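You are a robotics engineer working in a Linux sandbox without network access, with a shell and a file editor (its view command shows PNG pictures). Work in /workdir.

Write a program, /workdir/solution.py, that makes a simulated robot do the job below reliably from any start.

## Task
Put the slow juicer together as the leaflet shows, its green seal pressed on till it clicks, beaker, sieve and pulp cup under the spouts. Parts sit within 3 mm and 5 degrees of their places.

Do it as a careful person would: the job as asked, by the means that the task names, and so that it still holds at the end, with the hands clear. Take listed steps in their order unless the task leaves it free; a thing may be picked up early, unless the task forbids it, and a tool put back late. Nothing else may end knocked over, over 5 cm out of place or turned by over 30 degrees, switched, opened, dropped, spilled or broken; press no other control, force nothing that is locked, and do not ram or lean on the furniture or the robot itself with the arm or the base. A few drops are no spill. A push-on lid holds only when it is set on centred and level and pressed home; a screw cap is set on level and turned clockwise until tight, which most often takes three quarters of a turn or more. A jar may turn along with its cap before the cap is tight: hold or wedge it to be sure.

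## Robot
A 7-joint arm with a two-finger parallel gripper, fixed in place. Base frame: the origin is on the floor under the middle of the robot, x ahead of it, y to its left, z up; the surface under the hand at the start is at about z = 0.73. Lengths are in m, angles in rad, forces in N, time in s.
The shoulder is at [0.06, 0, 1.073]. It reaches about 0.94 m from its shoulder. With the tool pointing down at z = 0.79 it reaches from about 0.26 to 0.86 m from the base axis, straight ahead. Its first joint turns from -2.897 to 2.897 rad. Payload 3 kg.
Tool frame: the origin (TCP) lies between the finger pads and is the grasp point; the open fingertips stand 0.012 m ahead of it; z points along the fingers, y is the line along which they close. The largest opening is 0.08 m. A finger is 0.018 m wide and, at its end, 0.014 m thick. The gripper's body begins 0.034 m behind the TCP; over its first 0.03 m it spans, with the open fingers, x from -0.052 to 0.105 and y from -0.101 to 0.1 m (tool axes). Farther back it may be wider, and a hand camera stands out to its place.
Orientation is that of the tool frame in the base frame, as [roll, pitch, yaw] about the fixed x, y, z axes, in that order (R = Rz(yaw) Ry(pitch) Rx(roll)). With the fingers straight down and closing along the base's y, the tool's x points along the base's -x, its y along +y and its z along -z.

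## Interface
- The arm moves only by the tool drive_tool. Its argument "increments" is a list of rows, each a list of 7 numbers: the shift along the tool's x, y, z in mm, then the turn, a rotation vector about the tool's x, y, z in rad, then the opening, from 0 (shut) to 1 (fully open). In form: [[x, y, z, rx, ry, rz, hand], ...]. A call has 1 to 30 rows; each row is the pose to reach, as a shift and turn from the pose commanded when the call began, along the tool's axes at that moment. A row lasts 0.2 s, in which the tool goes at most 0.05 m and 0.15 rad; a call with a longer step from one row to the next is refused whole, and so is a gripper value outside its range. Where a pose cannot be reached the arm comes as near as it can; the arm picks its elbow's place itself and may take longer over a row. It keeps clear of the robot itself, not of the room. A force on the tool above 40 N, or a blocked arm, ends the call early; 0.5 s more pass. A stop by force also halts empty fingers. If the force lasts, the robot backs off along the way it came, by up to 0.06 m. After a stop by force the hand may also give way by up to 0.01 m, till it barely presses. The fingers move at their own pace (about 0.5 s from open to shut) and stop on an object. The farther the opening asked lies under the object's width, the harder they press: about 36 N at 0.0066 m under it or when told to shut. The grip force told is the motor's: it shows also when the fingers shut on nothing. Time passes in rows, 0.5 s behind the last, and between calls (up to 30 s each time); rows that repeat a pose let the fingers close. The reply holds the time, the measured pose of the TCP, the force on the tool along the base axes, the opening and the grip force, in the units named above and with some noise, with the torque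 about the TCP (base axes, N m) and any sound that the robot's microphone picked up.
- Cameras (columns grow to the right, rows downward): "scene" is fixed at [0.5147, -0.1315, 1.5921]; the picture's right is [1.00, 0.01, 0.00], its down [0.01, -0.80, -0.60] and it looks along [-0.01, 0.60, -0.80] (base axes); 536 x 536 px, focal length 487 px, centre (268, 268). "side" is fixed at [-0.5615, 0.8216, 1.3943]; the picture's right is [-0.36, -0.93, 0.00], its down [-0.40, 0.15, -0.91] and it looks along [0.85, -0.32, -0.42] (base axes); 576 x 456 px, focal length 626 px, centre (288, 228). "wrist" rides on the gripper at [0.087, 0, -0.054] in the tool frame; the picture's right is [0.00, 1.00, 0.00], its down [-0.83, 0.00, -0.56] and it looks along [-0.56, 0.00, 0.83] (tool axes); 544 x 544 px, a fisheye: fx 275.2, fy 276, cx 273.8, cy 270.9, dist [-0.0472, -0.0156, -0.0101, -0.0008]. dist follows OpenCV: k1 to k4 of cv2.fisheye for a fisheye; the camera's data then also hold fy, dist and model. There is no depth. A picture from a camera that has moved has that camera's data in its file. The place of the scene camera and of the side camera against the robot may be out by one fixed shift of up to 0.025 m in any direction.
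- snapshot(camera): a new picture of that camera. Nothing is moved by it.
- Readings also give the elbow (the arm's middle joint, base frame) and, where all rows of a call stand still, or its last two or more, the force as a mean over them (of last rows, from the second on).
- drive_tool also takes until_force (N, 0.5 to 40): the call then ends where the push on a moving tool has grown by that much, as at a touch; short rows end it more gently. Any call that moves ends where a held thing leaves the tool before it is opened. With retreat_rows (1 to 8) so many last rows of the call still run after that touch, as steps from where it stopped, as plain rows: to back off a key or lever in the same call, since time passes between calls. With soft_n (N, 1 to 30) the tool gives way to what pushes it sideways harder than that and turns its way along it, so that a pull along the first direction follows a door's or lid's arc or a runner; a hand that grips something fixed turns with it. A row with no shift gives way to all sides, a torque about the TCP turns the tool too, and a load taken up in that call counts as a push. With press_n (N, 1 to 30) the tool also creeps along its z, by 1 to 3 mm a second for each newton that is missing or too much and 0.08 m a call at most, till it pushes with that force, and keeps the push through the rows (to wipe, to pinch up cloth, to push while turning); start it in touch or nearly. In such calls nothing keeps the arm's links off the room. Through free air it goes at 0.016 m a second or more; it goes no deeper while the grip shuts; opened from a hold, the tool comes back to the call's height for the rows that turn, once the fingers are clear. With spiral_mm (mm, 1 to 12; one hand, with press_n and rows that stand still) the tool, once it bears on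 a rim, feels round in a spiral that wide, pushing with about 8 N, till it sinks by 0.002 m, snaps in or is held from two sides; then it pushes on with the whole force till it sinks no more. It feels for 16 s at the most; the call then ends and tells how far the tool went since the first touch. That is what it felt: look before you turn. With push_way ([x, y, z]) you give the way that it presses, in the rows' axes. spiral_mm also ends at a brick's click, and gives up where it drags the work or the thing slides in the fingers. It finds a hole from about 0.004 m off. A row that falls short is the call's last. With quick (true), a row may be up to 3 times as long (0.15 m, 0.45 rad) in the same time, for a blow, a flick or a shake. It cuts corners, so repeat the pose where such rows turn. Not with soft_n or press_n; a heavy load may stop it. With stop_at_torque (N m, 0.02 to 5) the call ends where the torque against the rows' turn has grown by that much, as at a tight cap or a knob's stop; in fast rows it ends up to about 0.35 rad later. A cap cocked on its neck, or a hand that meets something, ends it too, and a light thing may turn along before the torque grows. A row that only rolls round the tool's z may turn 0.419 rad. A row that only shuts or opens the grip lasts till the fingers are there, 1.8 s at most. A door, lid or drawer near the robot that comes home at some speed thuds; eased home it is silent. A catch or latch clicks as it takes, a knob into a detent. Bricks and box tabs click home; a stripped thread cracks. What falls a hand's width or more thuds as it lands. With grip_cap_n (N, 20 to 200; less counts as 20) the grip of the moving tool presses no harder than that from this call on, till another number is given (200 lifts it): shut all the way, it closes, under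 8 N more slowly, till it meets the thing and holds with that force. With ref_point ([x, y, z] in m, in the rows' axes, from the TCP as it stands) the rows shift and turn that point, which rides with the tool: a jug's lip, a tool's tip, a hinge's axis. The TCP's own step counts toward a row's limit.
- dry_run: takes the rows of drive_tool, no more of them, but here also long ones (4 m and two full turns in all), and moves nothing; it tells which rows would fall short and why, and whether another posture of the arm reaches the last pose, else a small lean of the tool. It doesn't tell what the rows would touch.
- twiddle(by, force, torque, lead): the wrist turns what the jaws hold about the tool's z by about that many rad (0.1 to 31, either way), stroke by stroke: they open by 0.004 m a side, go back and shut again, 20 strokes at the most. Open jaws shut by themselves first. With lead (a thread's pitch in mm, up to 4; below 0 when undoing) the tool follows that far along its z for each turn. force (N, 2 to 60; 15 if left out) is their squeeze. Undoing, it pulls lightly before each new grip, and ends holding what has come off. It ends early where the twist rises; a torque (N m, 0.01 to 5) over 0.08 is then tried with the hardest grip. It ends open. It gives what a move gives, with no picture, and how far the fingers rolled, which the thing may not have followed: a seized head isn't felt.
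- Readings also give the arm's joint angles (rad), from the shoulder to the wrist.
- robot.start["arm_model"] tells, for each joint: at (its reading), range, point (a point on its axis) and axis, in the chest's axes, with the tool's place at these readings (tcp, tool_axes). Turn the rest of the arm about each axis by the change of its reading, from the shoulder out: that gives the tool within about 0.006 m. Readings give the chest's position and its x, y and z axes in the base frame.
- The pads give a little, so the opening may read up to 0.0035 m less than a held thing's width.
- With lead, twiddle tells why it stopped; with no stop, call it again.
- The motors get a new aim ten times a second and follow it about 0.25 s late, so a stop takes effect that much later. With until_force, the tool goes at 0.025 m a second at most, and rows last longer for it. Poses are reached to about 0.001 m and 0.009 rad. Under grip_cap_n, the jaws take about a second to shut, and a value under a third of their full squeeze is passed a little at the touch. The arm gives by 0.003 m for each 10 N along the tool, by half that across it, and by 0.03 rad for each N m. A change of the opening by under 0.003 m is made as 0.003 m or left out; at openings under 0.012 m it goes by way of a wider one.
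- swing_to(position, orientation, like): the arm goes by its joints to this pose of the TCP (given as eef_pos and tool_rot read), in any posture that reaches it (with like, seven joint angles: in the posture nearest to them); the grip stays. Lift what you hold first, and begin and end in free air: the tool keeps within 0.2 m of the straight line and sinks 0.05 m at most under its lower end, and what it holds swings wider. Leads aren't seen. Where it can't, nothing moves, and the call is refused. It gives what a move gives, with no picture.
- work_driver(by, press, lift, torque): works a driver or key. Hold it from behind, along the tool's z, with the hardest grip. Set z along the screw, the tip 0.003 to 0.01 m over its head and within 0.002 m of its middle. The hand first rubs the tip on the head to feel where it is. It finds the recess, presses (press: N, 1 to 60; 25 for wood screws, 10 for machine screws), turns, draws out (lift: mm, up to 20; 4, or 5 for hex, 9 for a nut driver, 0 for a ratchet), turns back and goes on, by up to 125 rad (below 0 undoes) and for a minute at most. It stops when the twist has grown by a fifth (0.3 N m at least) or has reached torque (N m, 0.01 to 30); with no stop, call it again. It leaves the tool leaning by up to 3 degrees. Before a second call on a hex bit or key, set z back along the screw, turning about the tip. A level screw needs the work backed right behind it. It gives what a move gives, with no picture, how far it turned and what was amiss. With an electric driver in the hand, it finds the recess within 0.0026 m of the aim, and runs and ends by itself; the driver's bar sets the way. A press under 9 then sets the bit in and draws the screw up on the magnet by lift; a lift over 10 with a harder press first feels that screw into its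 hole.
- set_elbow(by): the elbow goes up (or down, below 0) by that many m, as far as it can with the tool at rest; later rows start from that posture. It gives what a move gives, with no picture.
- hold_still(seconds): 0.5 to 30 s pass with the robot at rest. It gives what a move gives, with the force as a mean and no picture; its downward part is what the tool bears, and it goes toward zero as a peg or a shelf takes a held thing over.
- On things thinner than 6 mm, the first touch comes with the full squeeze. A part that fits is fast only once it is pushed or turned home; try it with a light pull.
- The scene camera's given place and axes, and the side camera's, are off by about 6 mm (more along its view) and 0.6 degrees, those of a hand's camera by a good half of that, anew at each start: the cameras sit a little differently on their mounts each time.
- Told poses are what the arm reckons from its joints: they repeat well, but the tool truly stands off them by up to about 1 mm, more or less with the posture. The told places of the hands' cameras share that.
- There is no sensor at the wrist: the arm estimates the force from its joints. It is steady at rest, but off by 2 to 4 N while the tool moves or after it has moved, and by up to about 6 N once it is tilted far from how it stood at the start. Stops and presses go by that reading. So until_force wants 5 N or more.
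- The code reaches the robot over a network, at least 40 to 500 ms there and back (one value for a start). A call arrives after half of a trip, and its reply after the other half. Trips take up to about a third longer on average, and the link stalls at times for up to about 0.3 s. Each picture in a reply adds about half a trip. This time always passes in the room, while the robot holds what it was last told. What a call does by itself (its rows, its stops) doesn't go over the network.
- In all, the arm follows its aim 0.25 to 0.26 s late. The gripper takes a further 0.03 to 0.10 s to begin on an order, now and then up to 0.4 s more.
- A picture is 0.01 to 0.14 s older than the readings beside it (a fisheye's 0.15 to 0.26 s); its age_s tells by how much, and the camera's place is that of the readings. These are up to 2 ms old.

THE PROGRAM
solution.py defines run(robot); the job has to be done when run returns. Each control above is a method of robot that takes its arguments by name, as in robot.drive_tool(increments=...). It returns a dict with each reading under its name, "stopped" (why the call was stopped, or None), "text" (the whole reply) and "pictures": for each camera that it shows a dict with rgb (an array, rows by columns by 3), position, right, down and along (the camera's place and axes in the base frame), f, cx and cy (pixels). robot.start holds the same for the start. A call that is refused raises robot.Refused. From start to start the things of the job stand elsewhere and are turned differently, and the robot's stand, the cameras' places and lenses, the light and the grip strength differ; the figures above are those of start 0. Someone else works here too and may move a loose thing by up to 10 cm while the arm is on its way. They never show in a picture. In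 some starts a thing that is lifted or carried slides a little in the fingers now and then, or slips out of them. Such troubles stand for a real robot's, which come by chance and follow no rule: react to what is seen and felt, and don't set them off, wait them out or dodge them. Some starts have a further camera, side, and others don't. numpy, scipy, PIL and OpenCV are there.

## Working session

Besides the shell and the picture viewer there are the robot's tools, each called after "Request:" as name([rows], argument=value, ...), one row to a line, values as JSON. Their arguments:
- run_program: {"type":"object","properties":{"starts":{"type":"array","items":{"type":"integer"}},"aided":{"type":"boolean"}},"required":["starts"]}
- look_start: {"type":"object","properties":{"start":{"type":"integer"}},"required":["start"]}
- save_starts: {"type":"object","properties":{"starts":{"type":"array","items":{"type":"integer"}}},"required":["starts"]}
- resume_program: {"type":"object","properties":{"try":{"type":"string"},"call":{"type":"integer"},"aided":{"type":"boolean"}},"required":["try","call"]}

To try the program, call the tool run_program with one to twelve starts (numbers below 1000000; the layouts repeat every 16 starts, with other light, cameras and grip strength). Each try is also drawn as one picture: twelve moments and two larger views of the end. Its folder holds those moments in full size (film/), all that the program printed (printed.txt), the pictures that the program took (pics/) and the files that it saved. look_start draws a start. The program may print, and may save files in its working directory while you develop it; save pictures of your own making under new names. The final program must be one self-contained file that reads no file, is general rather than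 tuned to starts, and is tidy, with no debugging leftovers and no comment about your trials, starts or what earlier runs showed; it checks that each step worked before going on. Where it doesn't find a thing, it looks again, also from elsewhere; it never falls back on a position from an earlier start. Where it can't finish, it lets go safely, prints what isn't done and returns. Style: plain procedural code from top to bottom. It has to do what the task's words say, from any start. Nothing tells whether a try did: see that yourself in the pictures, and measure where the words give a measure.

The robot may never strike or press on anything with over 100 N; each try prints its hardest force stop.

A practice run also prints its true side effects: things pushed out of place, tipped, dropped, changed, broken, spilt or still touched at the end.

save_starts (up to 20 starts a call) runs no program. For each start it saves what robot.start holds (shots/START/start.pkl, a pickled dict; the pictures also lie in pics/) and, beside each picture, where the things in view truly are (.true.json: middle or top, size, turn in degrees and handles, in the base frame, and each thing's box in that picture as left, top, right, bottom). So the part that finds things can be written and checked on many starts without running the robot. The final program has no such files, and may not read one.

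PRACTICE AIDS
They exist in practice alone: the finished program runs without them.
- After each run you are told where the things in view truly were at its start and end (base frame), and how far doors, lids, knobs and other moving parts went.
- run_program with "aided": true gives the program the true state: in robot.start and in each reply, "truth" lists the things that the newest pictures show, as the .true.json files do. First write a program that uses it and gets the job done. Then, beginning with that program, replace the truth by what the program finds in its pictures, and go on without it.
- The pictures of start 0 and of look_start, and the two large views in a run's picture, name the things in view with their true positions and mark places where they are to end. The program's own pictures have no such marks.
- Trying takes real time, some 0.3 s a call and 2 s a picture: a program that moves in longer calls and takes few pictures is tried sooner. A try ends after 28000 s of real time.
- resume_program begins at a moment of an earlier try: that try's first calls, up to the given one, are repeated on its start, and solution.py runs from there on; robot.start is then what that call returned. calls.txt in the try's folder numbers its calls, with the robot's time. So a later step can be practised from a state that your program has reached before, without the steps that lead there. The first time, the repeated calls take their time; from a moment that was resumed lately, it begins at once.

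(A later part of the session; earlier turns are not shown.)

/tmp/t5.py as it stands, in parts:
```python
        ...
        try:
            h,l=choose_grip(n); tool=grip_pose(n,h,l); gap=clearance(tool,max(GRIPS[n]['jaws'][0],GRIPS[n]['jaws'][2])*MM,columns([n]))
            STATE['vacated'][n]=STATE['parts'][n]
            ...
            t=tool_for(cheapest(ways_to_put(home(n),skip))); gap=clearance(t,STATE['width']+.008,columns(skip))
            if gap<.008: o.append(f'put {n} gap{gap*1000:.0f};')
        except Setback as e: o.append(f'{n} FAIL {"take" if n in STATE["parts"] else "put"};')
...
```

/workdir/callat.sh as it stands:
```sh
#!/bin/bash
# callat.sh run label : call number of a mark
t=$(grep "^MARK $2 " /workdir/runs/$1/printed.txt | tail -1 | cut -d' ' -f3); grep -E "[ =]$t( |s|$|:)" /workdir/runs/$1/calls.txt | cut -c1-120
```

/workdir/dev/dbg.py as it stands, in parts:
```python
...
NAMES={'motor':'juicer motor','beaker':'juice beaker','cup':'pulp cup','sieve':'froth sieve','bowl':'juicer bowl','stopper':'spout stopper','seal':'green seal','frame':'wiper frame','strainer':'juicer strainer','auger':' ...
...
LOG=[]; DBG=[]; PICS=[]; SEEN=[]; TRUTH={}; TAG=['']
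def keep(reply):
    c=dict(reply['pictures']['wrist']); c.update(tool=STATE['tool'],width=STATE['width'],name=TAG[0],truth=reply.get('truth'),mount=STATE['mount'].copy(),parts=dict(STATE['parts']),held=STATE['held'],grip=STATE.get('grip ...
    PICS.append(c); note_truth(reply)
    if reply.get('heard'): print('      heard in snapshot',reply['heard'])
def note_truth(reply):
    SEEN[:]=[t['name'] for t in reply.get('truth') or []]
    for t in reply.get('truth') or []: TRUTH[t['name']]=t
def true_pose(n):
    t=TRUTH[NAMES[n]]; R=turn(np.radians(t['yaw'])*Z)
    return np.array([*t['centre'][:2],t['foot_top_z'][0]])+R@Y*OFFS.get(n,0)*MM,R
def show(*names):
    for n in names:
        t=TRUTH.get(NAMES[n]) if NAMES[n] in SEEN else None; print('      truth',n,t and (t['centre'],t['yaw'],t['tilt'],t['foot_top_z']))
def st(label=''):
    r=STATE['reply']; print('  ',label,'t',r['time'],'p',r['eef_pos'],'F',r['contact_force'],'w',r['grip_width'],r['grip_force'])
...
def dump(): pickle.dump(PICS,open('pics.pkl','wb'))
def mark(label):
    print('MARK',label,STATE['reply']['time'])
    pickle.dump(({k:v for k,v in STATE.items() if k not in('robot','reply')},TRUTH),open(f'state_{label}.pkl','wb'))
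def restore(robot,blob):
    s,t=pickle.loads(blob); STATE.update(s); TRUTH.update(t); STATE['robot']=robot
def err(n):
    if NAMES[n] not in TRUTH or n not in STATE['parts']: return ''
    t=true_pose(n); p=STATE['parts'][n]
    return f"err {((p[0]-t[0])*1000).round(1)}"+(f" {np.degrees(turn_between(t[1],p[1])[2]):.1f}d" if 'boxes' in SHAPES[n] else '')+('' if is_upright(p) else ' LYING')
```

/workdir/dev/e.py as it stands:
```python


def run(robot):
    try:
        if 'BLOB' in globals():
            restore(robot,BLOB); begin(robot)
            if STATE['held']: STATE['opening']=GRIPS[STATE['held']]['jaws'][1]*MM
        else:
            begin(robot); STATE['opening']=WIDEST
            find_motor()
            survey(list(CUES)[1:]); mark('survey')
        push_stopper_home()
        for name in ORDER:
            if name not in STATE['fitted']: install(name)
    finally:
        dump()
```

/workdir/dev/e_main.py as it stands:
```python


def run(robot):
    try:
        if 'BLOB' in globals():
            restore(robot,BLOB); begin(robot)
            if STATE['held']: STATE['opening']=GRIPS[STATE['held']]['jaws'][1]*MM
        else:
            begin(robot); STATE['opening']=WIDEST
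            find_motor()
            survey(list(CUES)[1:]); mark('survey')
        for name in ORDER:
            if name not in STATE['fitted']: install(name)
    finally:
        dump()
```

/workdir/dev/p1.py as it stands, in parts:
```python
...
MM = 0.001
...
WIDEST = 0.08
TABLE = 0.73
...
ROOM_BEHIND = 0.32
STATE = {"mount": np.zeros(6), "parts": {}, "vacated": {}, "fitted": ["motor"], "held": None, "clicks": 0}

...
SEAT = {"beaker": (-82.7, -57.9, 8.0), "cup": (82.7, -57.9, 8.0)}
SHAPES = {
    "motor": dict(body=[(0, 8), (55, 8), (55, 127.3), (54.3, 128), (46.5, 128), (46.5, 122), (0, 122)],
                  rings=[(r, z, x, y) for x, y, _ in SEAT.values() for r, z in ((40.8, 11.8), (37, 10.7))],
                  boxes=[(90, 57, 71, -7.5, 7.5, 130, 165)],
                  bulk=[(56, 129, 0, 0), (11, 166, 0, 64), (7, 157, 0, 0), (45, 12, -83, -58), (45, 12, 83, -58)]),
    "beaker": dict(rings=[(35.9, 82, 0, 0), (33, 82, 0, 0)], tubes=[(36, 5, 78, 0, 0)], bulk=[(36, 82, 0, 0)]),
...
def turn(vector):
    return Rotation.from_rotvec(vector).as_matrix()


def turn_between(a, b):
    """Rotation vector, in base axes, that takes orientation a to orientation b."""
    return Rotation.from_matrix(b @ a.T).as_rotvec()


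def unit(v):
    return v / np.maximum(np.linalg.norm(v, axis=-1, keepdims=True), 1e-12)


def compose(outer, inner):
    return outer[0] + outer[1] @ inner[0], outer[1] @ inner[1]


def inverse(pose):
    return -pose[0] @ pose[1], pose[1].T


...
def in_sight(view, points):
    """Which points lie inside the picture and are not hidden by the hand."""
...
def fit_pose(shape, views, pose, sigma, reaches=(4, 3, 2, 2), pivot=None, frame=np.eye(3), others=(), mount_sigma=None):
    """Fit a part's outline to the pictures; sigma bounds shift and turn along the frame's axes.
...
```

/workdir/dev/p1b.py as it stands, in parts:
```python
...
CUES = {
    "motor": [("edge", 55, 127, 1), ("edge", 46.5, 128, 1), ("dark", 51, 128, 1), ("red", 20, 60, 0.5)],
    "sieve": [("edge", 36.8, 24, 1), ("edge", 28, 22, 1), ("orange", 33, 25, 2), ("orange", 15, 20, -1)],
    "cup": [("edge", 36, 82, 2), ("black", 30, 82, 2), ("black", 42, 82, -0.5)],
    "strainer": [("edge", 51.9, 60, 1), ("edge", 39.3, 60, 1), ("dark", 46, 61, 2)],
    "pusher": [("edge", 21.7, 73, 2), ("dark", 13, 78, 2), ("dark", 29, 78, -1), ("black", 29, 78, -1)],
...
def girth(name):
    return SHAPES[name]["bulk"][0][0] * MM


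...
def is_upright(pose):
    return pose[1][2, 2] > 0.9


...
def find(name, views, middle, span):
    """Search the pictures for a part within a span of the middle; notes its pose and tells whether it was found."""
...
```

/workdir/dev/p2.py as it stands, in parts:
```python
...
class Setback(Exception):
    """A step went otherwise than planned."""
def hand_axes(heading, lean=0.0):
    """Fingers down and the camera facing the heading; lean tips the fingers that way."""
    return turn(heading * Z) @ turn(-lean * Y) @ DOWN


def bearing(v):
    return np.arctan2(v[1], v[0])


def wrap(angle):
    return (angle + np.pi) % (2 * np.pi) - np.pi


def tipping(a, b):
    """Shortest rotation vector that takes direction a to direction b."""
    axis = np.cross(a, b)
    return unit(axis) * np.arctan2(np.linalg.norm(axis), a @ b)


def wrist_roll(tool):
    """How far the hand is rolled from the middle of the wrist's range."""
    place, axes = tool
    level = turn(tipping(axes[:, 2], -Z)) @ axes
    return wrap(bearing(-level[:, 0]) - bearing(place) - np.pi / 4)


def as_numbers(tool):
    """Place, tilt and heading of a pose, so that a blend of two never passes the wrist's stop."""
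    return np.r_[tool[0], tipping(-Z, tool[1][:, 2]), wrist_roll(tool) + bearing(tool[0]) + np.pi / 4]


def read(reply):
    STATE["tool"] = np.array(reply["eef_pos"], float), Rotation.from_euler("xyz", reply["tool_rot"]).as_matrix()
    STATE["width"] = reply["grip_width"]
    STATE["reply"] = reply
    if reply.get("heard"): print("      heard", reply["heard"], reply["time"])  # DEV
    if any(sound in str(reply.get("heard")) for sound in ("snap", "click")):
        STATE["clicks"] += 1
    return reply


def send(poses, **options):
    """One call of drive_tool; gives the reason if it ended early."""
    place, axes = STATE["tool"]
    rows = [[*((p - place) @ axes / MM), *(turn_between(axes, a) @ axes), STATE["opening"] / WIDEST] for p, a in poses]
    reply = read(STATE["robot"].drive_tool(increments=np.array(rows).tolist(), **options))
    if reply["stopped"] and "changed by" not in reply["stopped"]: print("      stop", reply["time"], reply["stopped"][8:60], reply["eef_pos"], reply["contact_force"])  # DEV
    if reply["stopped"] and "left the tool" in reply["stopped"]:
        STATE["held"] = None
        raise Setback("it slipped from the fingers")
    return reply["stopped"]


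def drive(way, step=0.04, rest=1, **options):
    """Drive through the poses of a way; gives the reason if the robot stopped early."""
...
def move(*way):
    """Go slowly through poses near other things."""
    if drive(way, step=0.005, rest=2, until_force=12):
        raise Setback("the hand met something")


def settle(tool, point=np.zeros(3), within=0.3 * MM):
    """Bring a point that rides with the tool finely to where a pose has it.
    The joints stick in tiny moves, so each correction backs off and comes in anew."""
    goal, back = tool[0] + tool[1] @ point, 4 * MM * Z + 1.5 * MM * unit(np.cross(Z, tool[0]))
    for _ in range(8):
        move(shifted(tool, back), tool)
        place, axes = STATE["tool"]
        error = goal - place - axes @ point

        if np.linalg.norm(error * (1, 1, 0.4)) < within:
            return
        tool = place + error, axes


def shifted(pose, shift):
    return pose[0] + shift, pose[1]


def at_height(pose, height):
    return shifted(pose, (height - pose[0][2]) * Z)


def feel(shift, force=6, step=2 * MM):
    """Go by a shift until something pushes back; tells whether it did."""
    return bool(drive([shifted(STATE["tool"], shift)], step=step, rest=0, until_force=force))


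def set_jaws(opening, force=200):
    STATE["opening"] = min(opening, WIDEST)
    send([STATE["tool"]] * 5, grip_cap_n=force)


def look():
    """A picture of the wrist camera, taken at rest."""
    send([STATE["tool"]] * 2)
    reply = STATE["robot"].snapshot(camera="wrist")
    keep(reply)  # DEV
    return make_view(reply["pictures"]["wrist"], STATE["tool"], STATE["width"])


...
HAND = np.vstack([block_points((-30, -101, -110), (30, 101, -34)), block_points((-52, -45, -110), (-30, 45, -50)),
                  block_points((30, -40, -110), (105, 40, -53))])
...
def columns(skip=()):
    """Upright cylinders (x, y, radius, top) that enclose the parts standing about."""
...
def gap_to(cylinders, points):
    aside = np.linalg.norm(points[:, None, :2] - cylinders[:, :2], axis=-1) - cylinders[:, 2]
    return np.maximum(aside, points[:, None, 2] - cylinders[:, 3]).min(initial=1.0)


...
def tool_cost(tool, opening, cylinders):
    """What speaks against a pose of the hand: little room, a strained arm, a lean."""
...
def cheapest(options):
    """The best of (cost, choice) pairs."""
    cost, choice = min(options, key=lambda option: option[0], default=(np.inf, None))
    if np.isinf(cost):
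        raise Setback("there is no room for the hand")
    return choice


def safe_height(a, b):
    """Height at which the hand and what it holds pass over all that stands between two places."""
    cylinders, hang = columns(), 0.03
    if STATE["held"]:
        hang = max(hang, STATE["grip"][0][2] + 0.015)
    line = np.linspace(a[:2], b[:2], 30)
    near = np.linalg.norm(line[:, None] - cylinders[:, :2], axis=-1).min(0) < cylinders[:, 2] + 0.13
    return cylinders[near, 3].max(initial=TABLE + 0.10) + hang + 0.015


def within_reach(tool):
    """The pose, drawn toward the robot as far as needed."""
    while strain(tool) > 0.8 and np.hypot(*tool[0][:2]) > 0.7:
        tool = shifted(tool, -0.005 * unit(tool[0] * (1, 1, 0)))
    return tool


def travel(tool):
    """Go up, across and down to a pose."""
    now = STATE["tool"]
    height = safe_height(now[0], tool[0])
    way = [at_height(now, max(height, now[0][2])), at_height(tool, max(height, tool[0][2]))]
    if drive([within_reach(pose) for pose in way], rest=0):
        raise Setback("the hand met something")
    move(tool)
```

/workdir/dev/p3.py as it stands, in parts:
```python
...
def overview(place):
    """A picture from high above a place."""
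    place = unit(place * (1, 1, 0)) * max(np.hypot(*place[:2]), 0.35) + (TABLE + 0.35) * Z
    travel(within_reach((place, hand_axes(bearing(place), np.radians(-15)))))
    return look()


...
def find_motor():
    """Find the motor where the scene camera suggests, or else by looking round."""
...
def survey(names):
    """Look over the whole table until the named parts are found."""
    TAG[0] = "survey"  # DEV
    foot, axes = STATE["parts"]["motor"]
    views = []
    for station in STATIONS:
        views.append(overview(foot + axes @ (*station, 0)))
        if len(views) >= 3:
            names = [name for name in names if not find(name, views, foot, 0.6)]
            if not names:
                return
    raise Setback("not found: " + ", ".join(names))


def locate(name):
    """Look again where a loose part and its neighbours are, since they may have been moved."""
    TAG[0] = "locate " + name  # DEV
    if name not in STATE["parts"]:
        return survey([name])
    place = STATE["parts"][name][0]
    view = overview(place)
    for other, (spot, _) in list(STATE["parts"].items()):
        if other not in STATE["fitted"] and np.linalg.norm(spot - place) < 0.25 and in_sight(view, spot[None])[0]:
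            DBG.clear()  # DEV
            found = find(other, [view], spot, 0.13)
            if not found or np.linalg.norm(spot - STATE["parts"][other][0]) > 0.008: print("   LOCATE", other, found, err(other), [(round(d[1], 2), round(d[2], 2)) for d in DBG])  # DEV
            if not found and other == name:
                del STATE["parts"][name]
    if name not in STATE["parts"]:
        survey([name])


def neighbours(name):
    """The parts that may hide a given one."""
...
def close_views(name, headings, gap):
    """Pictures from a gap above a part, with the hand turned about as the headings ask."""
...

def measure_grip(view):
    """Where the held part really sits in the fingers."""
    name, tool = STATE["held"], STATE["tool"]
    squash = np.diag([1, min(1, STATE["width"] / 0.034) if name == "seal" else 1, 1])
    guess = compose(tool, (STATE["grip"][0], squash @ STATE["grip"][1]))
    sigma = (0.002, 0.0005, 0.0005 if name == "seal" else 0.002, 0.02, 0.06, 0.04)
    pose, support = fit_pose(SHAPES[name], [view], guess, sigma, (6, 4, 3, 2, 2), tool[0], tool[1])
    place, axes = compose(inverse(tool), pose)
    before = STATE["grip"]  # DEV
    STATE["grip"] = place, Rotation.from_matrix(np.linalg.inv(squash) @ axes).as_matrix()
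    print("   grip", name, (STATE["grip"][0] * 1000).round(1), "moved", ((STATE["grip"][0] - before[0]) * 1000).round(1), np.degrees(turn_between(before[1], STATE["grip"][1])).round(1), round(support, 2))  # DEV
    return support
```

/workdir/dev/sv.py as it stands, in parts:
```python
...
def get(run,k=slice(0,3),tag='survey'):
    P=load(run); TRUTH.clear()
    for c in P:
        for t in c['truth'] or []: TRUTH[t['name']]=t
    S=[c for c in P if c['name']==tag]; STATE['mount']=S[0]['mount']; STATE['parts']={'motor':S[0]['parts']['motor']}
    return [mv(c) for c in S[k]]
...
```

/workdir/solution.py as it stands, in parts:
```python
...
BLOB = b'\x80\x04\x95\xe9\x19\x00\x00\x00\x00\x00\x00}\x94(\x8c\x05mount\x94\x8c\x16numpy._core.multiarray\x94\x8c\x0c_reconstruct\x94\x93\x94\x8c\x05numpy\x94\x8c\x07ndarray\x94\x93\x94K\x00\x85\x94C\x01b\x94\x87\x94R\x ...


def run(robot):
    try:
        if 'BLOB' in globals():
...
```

```bash
cd /workdir/dev; python3 - <<'E'
def sub(f,a,b,n=1):
    s=open(f).read(); assert s.count(a)>=1,(f,a); open(f,'w').write(s.replace(a,b,n))
sub('p2.py','''def read(reply):
    STATE["tool"] = np.array(reply["eef_pos"], float), Rotation.from_euler("xyz", reply["tool_rot"]).as_matrix()
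    STATE["width"] = reply["grip_width"]
    STATE["reply"] = reply
    if reply.get("heard"): print("      heard", reply["heard"], reply["time"])  # DEV
    if any(sound in str(reply.get("heard")) for sound in ("snap", "click")):
        STATE["clicks"] += 1
    return reply
''','''def listen(reply):
    if reply.get("heard"): print("      heard", reply["heard"], reply["time"])  # DEV
    if any(sound in str(reply.get("heard")) for sound in ("snap", "click")):
        STATE["clicks"] += 1
    return reply


def read(reply):
    STATE["tool"] = np.array(reply["eef_pos"], float), Rotation.from_euler("xyz", reply["tool_rot"]).as_matrix()
    STATE["width"] = reply["grip_width"]
    STATE["reply"] = reply
    return listen(reply)
''')
sub('p2.py','''reply["stopped"][8:60]''','''reply["stopped"][:150]''')
sub('p2.py','''    reply = STATE["robot"].snapshot(camera="wrist")
''','''    reply = listen(STATE["robot"].snapshot(camera="wrist"))
''')
sub('p2.py','''        error = goal - place - axes @ point

''','''        error = goal - place - axes @ point
''')
sub('p2.py','''    cylinders, hang = columns(), 0.03
    if STATE["held"]:
        hang = max(hang, STATE["grip"][0][2] + 0.015)
    line = np.linspace(a[:2], b[:2], 30)
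    near = np.linalg.norm(line[:, None] - cylinders[:, :2], axis=-1).min(0) < cylinders[:, 2] + 0.13
    return cylinders[near, 3].max(initial=TABLE + 0.10) + hang + 0.015
''','''    hang = max(0.03, *(0.015 - (HAND @ axes.T)[:, 2].min() for _, axes in (a, b)))
    if STATE["held"]:
        hang = max(hang, np.linalg.norm(STATE["grip"][0]) + 0.015)
    cylinders, line = columns(), np.linspace(a[0][:2], b[0][:2], 30)
    sweep = 0.13 + 0.3 * (1 + max(a[1][2, 2], b[1][2, 2]))
    near = np.linalg.norm(line[:, None] - cylinders[:, :2], axis=-1).min(0) < cylinders[:, 2] + sweep
    return cylinders[near, 3].max(initial=TABLE + 0.10) + hang + 0.015
''')
sub('p2.py','safe_height(now[0], tool[0])','safe_height(now, tool)')
sub('p2.py','between two places."""\n    hang','between two poses."""\n    hang')
sub('p2.py','''        raise Setback("the hand met something")


def settle''','''        st("MET")  # DEV
        raise Setback("the hand met something")


def settle''')
s=open('p3.py').read()
s=s[:s.index('def measure_grip')]+'''def measure_grip():
    """See where the held part really sits in the fingers; it may have slid down."""
    view, name, tool = look(), STATE["held"], STATE["tool"]
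    squash = np.diag([1, min(1, STATE["width"] / 0.034) if name == "seal" else 1, 1])
    guess = compose(tool, (STATE["grip"][0], squash @ STATE["grip"][1]))
    sigma = (0.0005 if name == "seal" else 0.002, 0.0005, 0.002, 0.02, 0.06, 0.04)
    fits = [fit_pose(SHAPES[name], [view], shifted(guess, -slide * MM * Z), sigma, (6, 4, 3, 2, 2), tool[0], tool[1])
            for slide in (0, 4, 8)]
    pose, support = fits[np.argmax([fit[1] - 0.04 * k for k, fit in enumerate(fits)])]
    place, axes = compose(inverse(tool), pose)
    before = STATE["grip"]  # DEV
    STATE["grip"] = place, Rotation.from_matrix(np.linalg.inv(squash) @ axes).as_matrix()
    print("   grip", name, (STATE["grip"][0] * 1000).round(1), "moved", ((STATE["grip"][0] - before[0]) * 1000).round(1), np.degrees(turn_between(before[1], STATE["grip"][1])).round(1), [round(float(f[1]), 2) for f in fits], in_hand(name))  # DEV
    return support
'''
open('p3.py','w').write(s)
s=open('dbg.py').read()
s=s.replace("    if reply.get('heard'): print('      heard in snapshot',reply['heard'])\n","")
s+='''
def in_hand(n):
    if NAMES[n] not in SEEN: return ''
    tool=STATE['tool']; return f"true {((true_pose(n)[0]-tool[0])@tool[1]*1000).round(1)} tilt {TRUTH[NAMES[n]]['tilt']}"
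'''
open('dbg.py','w').write(s)
E
cat > p4.py <<'E'


# ---------------------------------------------------------------- taking a part
# spot: where the TCP goes, in the part's frame; jaws: opening on the way in, opening asked, width held (mm)
GRIPS = {
    "beaker": dict(spot=(0, 0, 78), jaws=(80, 0, 71)),
    "cup": dict(spot=(0, 0, 78), jaws=(80, 0, 71)),
    "sieve": dict(spot=(0, 0, 25), jaws=(80, 0, 73)),
    "bowl": dict(spot=(54.5, 0, 66), jaws=(30, 0, 3)),
    "stopper": dict(spot=(0, 0, 24), jaws=(36, 0, 17)),
    "seal": dict(spot=(0, 0, 14.5), jaws=(44, 31, 31)),
    "frame": dict(spot=(0, 0, 59), jaws=(46, 80, 65)),
    "strainer": dict(spot=(0, 0, 65), jaws=(34, 80, 50)),
    "auger": dict(spot=(0, 0, 73), jaws=(40, 0, 19.5)),
    "lid": dict(spot=(0, -16, 86), jaws=(64, 0, 42)),
    "pusher": dict(spot=(0, 0, 78), jaws=(64, 0, 43)),
}
HEADINGS = np.radians(np.arange(0, 360, 10))


def is_plumb(tool):
    return tool[1][2, 2] < -0.998


def toward_back():
    return bearing(STATE["parts"]["motor"][1][:, 1])


def ground_under(name, pose):
    return pose[0] - (0 if is_upright(pose) else girth(name)) * Z


def grip_pose(name, heading, lean):
    """The tool's pose that takes a part, with the fingertips just clear of the ground."""
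    place, axes = pose = STATE["parts"][name]
    tool = place + axes @ GRIPS[name]["spot"] * MM, hand_axes(heading, lean)
    lowest = ground_under(name, pose)[2] + (2 + 12 * np.cos(lean) + 9 * abs(np.sin(lean))) * MM
    return at_height(tool, max(tool[0][2], lowest))


def ways_to_take(name, without=None):
    """The headings and leans of the hand that can take a part where it is, with their costs."""
    way_in, _, width = GRIPS[name]["jaws"]
    cylinders, opening, axes = columns(skip=[name, without]), max(way_in, width) * MM, STATE["parts"][name][1]
    liked = bearing(axes[:, 1]) if "boxes" in SHAPES[name] else toward_back()
    if not is_upright(STATE["parts"][name]):
        ways = [(bearing(axes[:, 2]), np.radians(-32)), (bearing(-axes[:, 2]), np.radians(20))]
    elif name in ("seal", "stopper"):
        ways = [(heading, lean) for heading in np.radians(np.arange(0, 360, 5)) for lean in np.radians(np.arange(-45, 21, 5))]
    else:
        headings = (liked, liked + np.pi) if name == "bowl" else HEADINGS
        ways = [(heading, lean) for heading in headings for lean in np.radians([0, -10, 10, -20, 20])]
    return [(tool_cost(grip_pose(name, heading, lean), opening, cylinders) + 0.1 * abs(wrap(heading - liked))
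             + 2 * (name == "seal" and lean != 0), (heading, lean)) for heading, lean in ways]


def check_hold():
    if abs(STATE["width"] / MM - GRIPS[STATE["held"]]["jaws"][2]) > 2.5:
        st("NOT HELD")  # DEV
        raise Setback("it is not between the fingers")


def take(name):
    way_in, asked, _ = np.array(GRIPS[name]["jaws"]) * MM
    heading, lean = cheapest(ways_to_take(name))
    TAG[0] = "take " + name  # DEV
    STATE["opening"], expected = WIDEST, STATE["parts"][name][0]
    travel(within_reach(shifted(grip_pose(name, heading, lean), 0.05 * Z)))
    DBG.clear()  # DEV
    found = find(name, [look()], expected, 0.03)
    print("   take", name, np.degrees([heading, lean]).round(), err(name), [(round(d[1], 2), round(d[2], 2)) for d in DBG])  # DEV
    if not found or np.linalg.norm(STATE["parts"][name][0] - expected) > 0.012:
        raise Setback("it is no longer where it was")
    STATE["opening"], tool = way_in, grip_pose(name, heading, lean)
    settle(shifted(tool, 0.025 * Z), within=0.5 * MM)
    move(tool)
    set_jaws(asked, 200 if name == "auger" else 30)
    st("gripped " + name)  # DEV
    pose = STATE["parts"].pop(name)
    STATE["vacated"].append((girth(name), ground_under(name, pose)))
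    STATE["held"], STATE["stance"], STATE["grip"] = name, pose, compose(inverse(STATE["tool"]), pose)
    check_hold()
    move(within_reach(shifted(STATE["tool"], 0.03 * Z)))
    check_hold()


def let_go():
    """Open the fingers where they are and draw them out."""
    name = STATE["held"]
    STATE["parts"][name], STATE["held"] = compose(STATE["tool"], STATE["grip"]), None
    set_jaws(GRIPS[name]["jaws"][0] * MM)
    move(within_reach(shifted(STATE["tool"], 0.04 * Z)))


# ---------------------------------------------------------------- placing a part
# The part that carries it, its foot in that part's frame, and the depth to which it goes in (mm).
HOMES = {"beaker": ("motor", SEAT["beaker"], 5), "cup": ("motor", SEAT["cup"], 5), "sieve": ("beaker", (0, 0, 66), 18),
         "bowl": ("motor", (0, 0, 122), 44), "stopper": ("bowl", (-66, -46, 27), 10), "seal": ("bowl", (0, 0, 11), 25),
         "frame": ("bowl", (0, 0, 10), 66), "strainer": ("bowl", (0, 0, 10), 66), "auger": ("bowl", (0, 0, 10), 66),
         "lid": ("bowl", (0, 0, 69), 18), "pusher": ("lid", (0, -16, 29), 67)}
INSIDE = ("seal", "frame", "strainer", "auger")
SEARCH = [np.zeros(3)] + [radius * MM * turn(angle * Z) @ X for radius in (1.2, 2.4) for angle in np.radians([0, 180, 120, 300, 60, 240])]


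def home(name):
    host, offset, _ = HOMES[name]
    return compose(STATE["parts"][host], (np.array(offset) * MM, np.eye(3)))


def tool_for(target):
    return compose(target, inverse(STATE["grip"]))


def ways_to_put(target, skip=()):
    """The turns of the held part at a target that the hand can manage, with their costs."""
    cylinders, options = columns(skip), []
    for spin in [0] if "boxes" in SHAPES[STATE["held"]] else HEADINGS:
        pose = target[0], turn(spin * Z) @ target[1]
        tool = tool_for(pose)
        cost = tool_cost(tool, STATE["width"] + 0.008, cylinders) + 0.1 * abs(wrap(as_numbers(tool)[6] - toward_back()))
        options.append((cost, pose))
    return options


def set_down(avoid=None):
    """Set the held part down as it was, on a handy place that it or a wider part has left free."""
    name, stance, cylinders, options = STATE["held"], STATE["stance"], columns(), []
    for radius, ground in STATE["vacated"]:
        if radius >= girth(name) and gap_to(cylinders, ground[None]) > girth(name) - 5 * MM:
            handy = tool_cost((ground + GRIPS[name]["spot"][2] * MM * Z, hand_axes(toward_back())), WIDEST, cylinders)
            extra = min(handy, 10) + 20 * (avoid is not None and np.linalg.norm(ground - avoid) < 0.03)
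            target = ground + stance[0] - ground_under(name, stance), stance[1]
            options += [(cost + extra, pose) for cost, pose in ways_to_put(target)]
    tool = tool_for(cheapest(options))
    travel(within_reach(shifted(tool, 0.015 * Z)))
    move(shifted(tool, 0.01 * Z))
    feel(-0.016 * Z)
    st(f"set down {name} high by {(STATE['tool'][0][2] - tool[0][2]) * 1000:.1f}")  # DEV
    let_go()


def bring_over(name):
    """Carry the held part above its place and measure it there; gives the tool's pose that puts it home."""
    TAG[0] = "put " + name  # DEV
    target = cheapest(ways_to_put(home(name), ("motor", "bowl", *INSIDE) if name in INSIDE else ()))
    travel(shifted(tool_for(target), (HOMES[name][2] + 15) * MM * Z))
    check_hold()
    if measure_grip() < 0.3:
        raise Setback("it does not sit right in the fingers")
    return tool_for(target)


def lower(tool, depth, slack):
    """Lower the held part to a pose of the tool, trying round about wherever it catches."""
    lift = depth + 4 * MM
    for offset in SEARCH:
        settle(shifted(tool, offset + lift * Z))
        touched = feel(-(lift + 5 * MM) * Z, step=4 * MM)
        high = STATE["tool"][0][2] - tool[0][2]
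        st(f"down {STATE['held']} {(offset * 1000).round(1)}: high by {high * 1000:.1f}")  # DEV
        if not touched:
            raise Setback("there is nothing under it")
        if high < slack:
            return
        lift = high + 4 * MM
    raise Setback("it does not go in")


def put_plain(name):
    lower(bring_over(name), HOMES[name][2] * MM, (2.2 if name in SEAT else 3.5) * MM)
    let_go()


def sits_right(name):
    """Look at a part's place and tell whether the part is in it."""
    TAG[0] = "inspect " + name  # DEV
    STATE["opening"], target = WIDEST, home(name)
    STATE["parts"][name] = target
    headings = (toward_back() + np.pi / 2, toward_back()) if name in ("bowl", "lid") else (as_numbers(STATE["tool"])[6],)
    views = close_views(name, headings, 0.04)
    (place, axes), support = fit_pose(SHAPES[name], views, target, (0.002, 0.002, 0.002, 0.03, 0.03, 0.03), (6, 4, 3, 2, 2),
                                      others=neighbours(name))
    spin = wrap(bearing(axes[:, 0]) - bearing(target[1][:, 0]))
    print("   inspect", name, ((place - target[0]) * 1000).round(1), np.degrees(turn_between(target[1], axes)).round(1), round(support, 2), err(name)); show(name)  # DEV
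    STATE["parts"][name] = np.r_[place[:2], target[0][2]], turn(spin * Z) @ target[1]
    return support > 0.4 and np.linalg.norm(place - target[0]) < 4 * MM and np.linalg.norm(tipping(Z, axes[:, 2])) < 0.09


def press(force, deepest=0.0, drift=np.zeros(3), steps=1):
    """Press down in short steps, drifting sideways over so many of them, until the force, a depth or a click."""
    (place, axes), clicks = STATE["tool"], STATE["clicks"]
    for step in range(1, 16):
        sink = 2 * MM * (STATE["reply"]["contact_force"][2] < force)
        aim = np.r_[(place + drift * min(1, step / steps))[:2], STATE["tool"][0][2] - sink]
        stopped = send([(aim, axes)] * 3)
        LOG.append(f"{(STATE['tool'][0][2] - place[2]) * 1000:.1f}@{STATE['reply']['contact_force'][2]:.0f}")  # DEV
        if stopped or STATE["clicks"] > clicks or STATE["tool"][0][2] < deepest:
            break
        if step >= steps and STATE["reply"]["contact_force"][2] > force:
            break
    print("      press", " ".join(LOG)); LOG.clear()  # DEV


def unload():
    send([shifted(STATE["tool"], 0.012 * Z)] * 3)


# ---------------------------------------------------------------- the stopper
STOPPER_HEAD = dict(body=[(0, 8), (8.8, 8), (8.8, 20.6), (7.5, 22), (0, 22)])
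BOWL_GIVE = 2.3 * MM  # so far the socket moves outward as the bowl tips under a push


def outward():
    return unit((home("stopper")[0] - STATE["parts"]["bowl"][0]) * (1, 1, 0))


def put_stopper(name):
    tool = bring_over(name)
    lower(tool, HOMES[name][2] * MM, 8 * MM)
    press(12, tool[0][2] - 2 * MM, BOWL_GIVE * outward(), 4)
    let_go()


def see_stopper(name):
    """Measure the stopper from two sides and tell whether it is in its socket."""
    TAG[0] = "see stopper"  # DEV
    STATE["opening"], STATE["parts"][name] = WIDEST, home(name)
    views = close_views(name, bearing(-outward()) + np.radians([-50, 50]), 0.05)
    STATE["parts"][name], support = fit_pose(STOPPER_HEAD, views, home(name), (0.003, 0.003, 0.002, 0.3, 0.3, 0),
                                             (8, 6, 4, 3, 2, 2), home(name)[0] + 15 * MM * Z)
    pose = STATE["parts"][name]  # DEV
    print("   stopper", ((pose[0] - home("stopper")[0]) * 1000).round(1), "lean", np.degrees(pose[1][:2, 2]).round(1), round(support, 2)); show("stopper")  # DEV
    return support > 0.55


def push_stopper_home(name):
    """Press the stopper with the shut fingertips, drawing it upright, until it sits."""
    for attempt in range(5):
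        place, axes = STATE["parts"][name]
        STATE["opening"] = 0
        travel((place + 22 * MM * axes[:, 2] + 20 * MM * Z, hand_axes(bearing(-outward()))))
        feel(-14 * MM * Z)
        press(18 + 3 * attempt, drift=BOWL_GIVE / 2 * outward() - 0.02 * axes[:, 2], steps=6)
        unload()
        if not see_stopper(name):
            raise Setback("it has left its socket")
        place, axes = STATE["parts"][name]
        if place[2] < home(name)[0][2] + 1.2 * MM and axes[2, 2] > np.cos(np.radians(2.5)):
            return
    raise Setback("it does not go home")


# ---------------------------------------------------------------- the seal
HUB = dict(body=[(0, 10), (11, 10), (11, 22), (6, 22), (6, 34), (0, 34)])
ROCKING = ((0, 1), (0, 2), (0, 3), (1.5, 2), (1.5, 0.5), (0, 1), (-1.5, 0.5), (-1.5, 2), (0, 1.5), (0, 0), (0, -1.5), (0, 0))


def put_seal(name):
    """Pass the seal down the shaft as far as the hand fits into the bowl, and let it drop onto the hub."""
    tool = bring_over(name)
    lowest = STATE["parts"]["bowl"][0][2] + 0.042
    settle(at_height(tool, lowest + 0.011))
    feel(-0.011 * Z)
    st("seal down")  # DEV
    if STATE["tool"][0][2] > lowest + 0.004:
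        raise Setback("it does not go onto the shaft")
    let_go()


def see_seal(name):
    """Measure the seal from two sides and tell whether it is round the shaft, level or cocked."""
    TAG[0] = "see seal"  # DEV
    bowl, fits = STATE["parts"]["bowl"], []
    STATE["opening"] = WIDEST
    views = close_views("bowl", (toward_back() + np.pi / 2, toward_back()), 0.02)
    for tilt, height, aside, count in ((0, 12, 0, 1), (12, 18, 2, 8), (25, 18, 0, 8), (0, 22, 3, 6)):
        for way in (turn(angle * Z) @ X for angle in np.arange(count) * 2 * np.pi / count):
            guess = bowl[0] + (height * Z + aside * way) * MM, turn(np.radians(tilt) * np.cross(Z, way))
            fits.append(fit_pose(SHAPES[name], views, guess, (0.002, 0.002, 0.002, 0.15, 0.15, 0), (4, 3, 2, 2), others=[(HUB, bowl)]))
    STATE["parts"][name], support = max(fits, key=lambda fit: fit[1])
    pose = STATE["parts"][name]  # DEV
    print("   seal", ((pose[0] - bowl[0]) * 1000).round(1), "tilt", np.degrees(np.arccos(pose[1][2, 2])).round(1), "high", np.degrees(bearing(-pose[1][:, 2])).round(), round(support, 2)); show("seal")  # DEV
    return support > 0.55


def auger_over_hub(side):
    """The tool's pose that holds the auger off the hub's middle, so that its skirt lies over one side of the seal."""
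    foot = STATE["parts"]["bowl"][0] - 0.012 * side + 0.038 * Z
    tools = [(foot - axes @ STATE["grip"][0], axes) for axes in (hand_axes(bearing(side) + k * np.pi / 2) for k in (1, -1))]
    return min(tools, key=lambda tool: abs(wrist_roll(tool)))


def work_seal(side, force):
    """Draw the auger's skirt across the hub, which levels a cocked seal, till it sinks onto the seal; then press and rock."""
    travel(shifted(auger_over_hub(side), 0.045 * Z))
    if measure_grip() < 0.3:
        raise Setback("the auger does not sit right in the fingers")
    tool, clicks = auger_over_hub(side), STATE["clicks"]
    hub_top = STATE["parts"]["bowl"][0][2] + 0.022 + STATE["grip"][0][2]
    settle(tool, STATE["grip"][0], 0.5 * MM)
    feel(-0.022 * Z)
    foot_at("touch", side)  # DEV
    press(11, min(hub_top - 0.7 * MM, STATE["tool"][0][2] - 1.4 * MM), 6 * MM * side, 12)
    foot_at("drawn", side)  # DEV
    if STATE["clicks"] == clicks and STATE["tool"][0][2] < hub_top:
        press(force, hub_top - 6 * MM)
        place, axes = STATE["tool"]
        foot = place + axes @ STATE["grip"][0]
        leans = [turn(np.radians(a * side + b * np.cross(Z, side))) @ axes for a, b in ROCKING for _ in range(2)]
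        if STATE["clicks"] == clicks:
            send([(foot - lean @ STATE["grip"][0], lean) for lean in leans])
        foot_at("rocked", side)  # DEV
    unload()
    move(shifted(tool, 0.045 * Z))


def click_seal(name):
    """The fingers cannot reach the seal in the bowl, so the auger's skirt presses it on."""
    axes = STATE["parts"][name][1]
    side = unit(-axes[:, 2] * (1, 1, 0)) if axes[2, 2] < np.cos(0.1) else turn(toward_back() * Z) @ Y
    if STATE["clicks"] == 0:
        fetch("auger")
        for attempt in range(6):
            if STATE["clicks"] == 0:
                TAG[0] = "work seal"  # DEV
                work_seal(turn(2.4 * attempt * Z) @ side, min(24 + 3 * attempt, 31))
        set_down()
    if not see_seal(name) or STATE["clicks"] == 0:
        raise Setback("it has not clicked")
    sits_right("bowl")


# ---------------------------------------------------------------- the job
ORDER = ("beaker", "cup", "sieve", "bowl", "stopper", "seal", "frame", "strainer", "auger", "lid", "pusher")
# How a part is put in, how that is checked, and how it is then pressed home.
METHODS = {"stopper": (put_stopper, see_stopper, push_stopper_home), "seal": (put_seal, see_seal, click_seal)}


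def make_room(name):
    """Move aside a loose part that keeps the hand from the named one."""
    if np.isfinite(min(cost for cost, _ in ways_to_take(name))):
        return
    place = STATE["parts"][name][0]
    near = [other for other, pose in STATE["parts"].items()
            if other not in STATE["fitted"] + [name] and np.linalg.norm(pose[0] - place) < 0.25]
    other = cheapest([(min(cost for cost, _ in ways_to_take(name, other)), other) for other in near])
    take(other)
    set_down(avoid=STATE["stance"][0])


def fetch(name):
    locate(name)
    make_room(name)
    take(name)
    if name in ("seal", "auger") and not is_plumb(STATE["tool"]):
        set_down()
        take(name)


def back_off():
    """Rise clear after a setback, and set down what is still in the hand."""
    name = STATE["held"]
    if name and abs(STATE["width"] / MM - GRIPS[name]["jaws"][2]) > 2.5:
        let_go()
        del STATE["parts"][name]
    drive([within_reach(shifted(STATE["tool"], 0.07 * Z))], step=0.005)
    if STATE["held"]:
        set_down()


def persist(step, name):
    """Do a step, and begin it anew after a setback."""
    for tries_left in range(4, -1, -1):
        try:
            return step(name)
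        except Setback as setback:
            print(f"{name}: {setback}")
            back_off()
            if tries_left == 0:
                raise


def place_part(name):
    """Put a part in its place, unless it has already got there."""
    put, is_there, _ = METHODS.get(name, (put_plain, sits_right, None))
    if name not in STATE["parts"] and is_there(name):
        return
    if np.linalg.norm(STATE["parts"].get(name, home(name))[0] - home(name)[0]) < 0.03:
        STATE["parts"].pop(name, None)
    fetch(name)
    mark(name + "_held")  # DEV
    put(name)
    if not is_there(name):
        STATE["parts"].pop(name, None)
        raise Setback("it is not in its place")


def install(name):
    STATE["clicks"] = 0
    persist(place_part, name)
    STATE["fitted"].append(name)
    if name in METHODS:
        mark(name + "_in")  # DEV
        persist(METHODS[name][2], name)
    mark(name)  # DEV


def begin(robot):
    STATE["robot"] = robot
    read(robot.start)
    STATE["opening"] = min(STATE["width"], WIDEST)
    note_truth(robot.start)  # DEV
E
sed -i 's/"vacated": {}/"vacated": []/' p1.py
cat >> dbg.py <<'E'
def foot_at(label,side):
    t=STATE['tool']; f=(t[0]+t[1]@STATE['grip'][0]-STATE['parts']['bowl'][0])*1000
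    print(f"      {label} t {STATE['reply']['time']} side {np.degrees(bearing(side)):.0f} e {-f@side:.1f} lat {f@np.cross(Z,side):.1f} z {f[2]:.1f} F {STATE['reply']['contact_force']}")
E
cp e_main.py e.py; cd ..; ./mk.sh; sed -i 's/h,l=choose_grip(n)/h,l=cheapest(ways_to_take(n))/; s/STATE\[.vacated.\]\[n\]=STATE\[.parts.\]\[n\]/pass/; s/if gap<.008: o/if gap<.0045: o/' /tmp/t5.py; time python3 /tmp/t5.py
```

```text
0 sieve h-81 l10 gap20 s0.0; seal h131 l-25 gap10 s0.1;
1 sieve h-31 l10 gap20 s0.0; stopper h138 l-40 gap13 s0.0; put stopper gap4; seal h-18 l0 gap11 s0.9; pusher h6 l10 gap75 s0.3;
2 seal h4 l10 gap18 s0.3;
3 sieve h-31 l10 gap22 s0.0; stopper h138 l-40 gap13 s0.0; put stopper gap4; seal h178 l-20 gap21 s0.3; pusher h6 l10 gap75 s0.3;
4 seal h-176 l-35 gap16 s0.7; pusher h23 l10 gap89 s0.0;
5 stopper h126 l-40 gap13 s0.0; put stopper gap4;
6 stopper h132 l-40 gap13 s0.0; put stopper gap4;
7 seal h-177 l-35 gap16 s0.8; pusher h6 l10 gap75 s0.3;
8 seal h168 l-5 gap7 s0.5; pusher h6 l10 gap75 s0.3;
9 seal h0 l0 gap11 s0.0; pusher h23 l20 gap54 s0.0;
10 stopper h138 l-40 gap13 s0.0; put stopper gap4; seal h-11 l0 gap11 s0.0;
11 sieve h-5 l10 gap20 s0.1; stopper h135 l-40 gap13 s0.0; put stopper gap4; seal FAIL take; pusher h25 l10 gap98 s0.0;
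12 stopper h143 l-40 gap13 s0.0; put stopper gap4; seal h-11 l15 gap19 s0.0; pusher h32 l10 gap81 s0.0;
13
14
15 stopper h149 l-40 gap13 s0.0; put stopper gap4;
real	0m30.088s
user	0m30.122s
sys	0m0.051s
```

```bash
cd /workdir/dev; python3 - <<'E'
def sub(f,a,b,n=1):
    s=open(f).read(); assert s.count(a)>=1,(f,a); open(f,'w').write(s.replace(a,b,n))
sub('p2.py','''        STATE["held"] = None
        raise Setback("it slipped''','''        STATE["parts"][STATE["held"]], STATE["held"] = compose(STATE["tool"], STATE["grip"]), None
        raise Setback("it slipped''')
sub('p2.py','''    if reply["stopped"] and "left the tool" in reply["stopped"]:''','''    if STATE["held"] and "left the tool" in str(reply["stopped"]):''')
sub('p4.py','''        let_go()
        del STATE["parts"][name]
''','''        let_go()
''')
sub('p4.py','''    if name not in STATE["parts"] and is_there(name):
        return
    if np.linalg.norm(STATE["parts"].get(name, home(name))[0] - home(name)[0]) < 0.03:
        STATE["parts"].pop(name, None)
''','''    if name in STATE["parts"] and np.linalg.norm((STATE["parts"][name][0] - home(name)[0])[:2]) < 0.03:
        if is_there(name):
            return
        del STATE["parts"][name]
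''')
sub('p4.py','''    if not is_there(name):
        STATE["parts"].pop(name, None)
''','''    if not is_there(name):
''')
sub('p3.py','''            if not names:
                return
    raise Setback("not found: " + ", ".join(names))
''','''            if not names:
                return
    print("   NOT FOUND", names)  # DEV
''')
sub('p3.py','''    if name not in STATE["parts"]:
        return survey([name])
    place = STATE["parts"][name][0]
    view = overview(place)
    for other, (spot, _) in list(STATE["parts"].items()):
        if other not in STATE["fitted"] and np.linalg.norm(spot - place) < 0.25 and in_sight(view, spot[None])[0]:
            DBG.clear()  # DEV
            found = find(other, [view], spot, 0.13)
            if not found or np.linalg.norm(spot - STATE["parts"][other][0]) > 0.008: print("   LOCATE", other, found, err(other), [(round(d[1], 2), round(d[2], 2)) for d in DBG])  # DEV
            if not found and other == name:
                del STATE["parts"][name]
    if name not in STATE["parts"]:
        survey([name])
''','''    if name in STATE["parts"]:
        place = STATE["parts"][name][0]
        view = overview(place)
        for other, (spot, _) in list(STATE["parts"].items()):
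            if other not in STATE["fitted"] and np.linalg.norm(spot - place) < 0.25:
                DBG.clear()  # DEV
                found = find(other, [view], spot, 0.13)
                if not found or np.linalg.norm(spot - STATE["parts"][other][0]) > 0.008: print("   LOCATE", other, found, ((STATE["parts"][other][0] - spot) * 1000).round(), err(other), [(round(d[1], 2), round(d[2], 2)) for d in DBG])  # DEV
                if not found and other == name:
                    del STATE["parts"][name]
    if name not in STATE["parts"]:
        survey([name])
    if name not in STATE["parts"]:
        raise Setback("it was not found")
''')
s=open('dbg.py').read()
s+='''
import builtins, traceback
QUIET=[]
def print(*a,**k):
    if QUIET: builtins.print(*a,**k,file=QUIET[0],flush=True)
    else: builtins.print(*a,**k)
'''
open('dbg.py','w').write(s)
open('e_main.py','w').write('''

def run(robot):
    QUIET.append(open('log.txt','w'))
    try:
        if 'BLOB' in globals():
            restore(robot,BLOB); begin(robot)
            if STATE['held']: STATE['opening']=GRIPS[STATE['held']]['jaws'][1]*MM
        else:
            begin(robot); STATE['opening']=WIDEST
            find_motor()
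            survey(list(CUES)[1:]); mark('survey')
        for name in ORDER:
            if name not in STATE['fitted']: install(name)
        builtins.print('DONE')
    except Exception as e:
        print(traceback.format_exc()); builtins.print('FAILED',STATE['fitted'][-1],repr(e))
    finally:
        dump()
''')
E
cp e_main.py e.py; cd ..; sed -i 's/printed.txt/log.txt/' callat.sh; ./mk.sh
```

```text
(no output)
```

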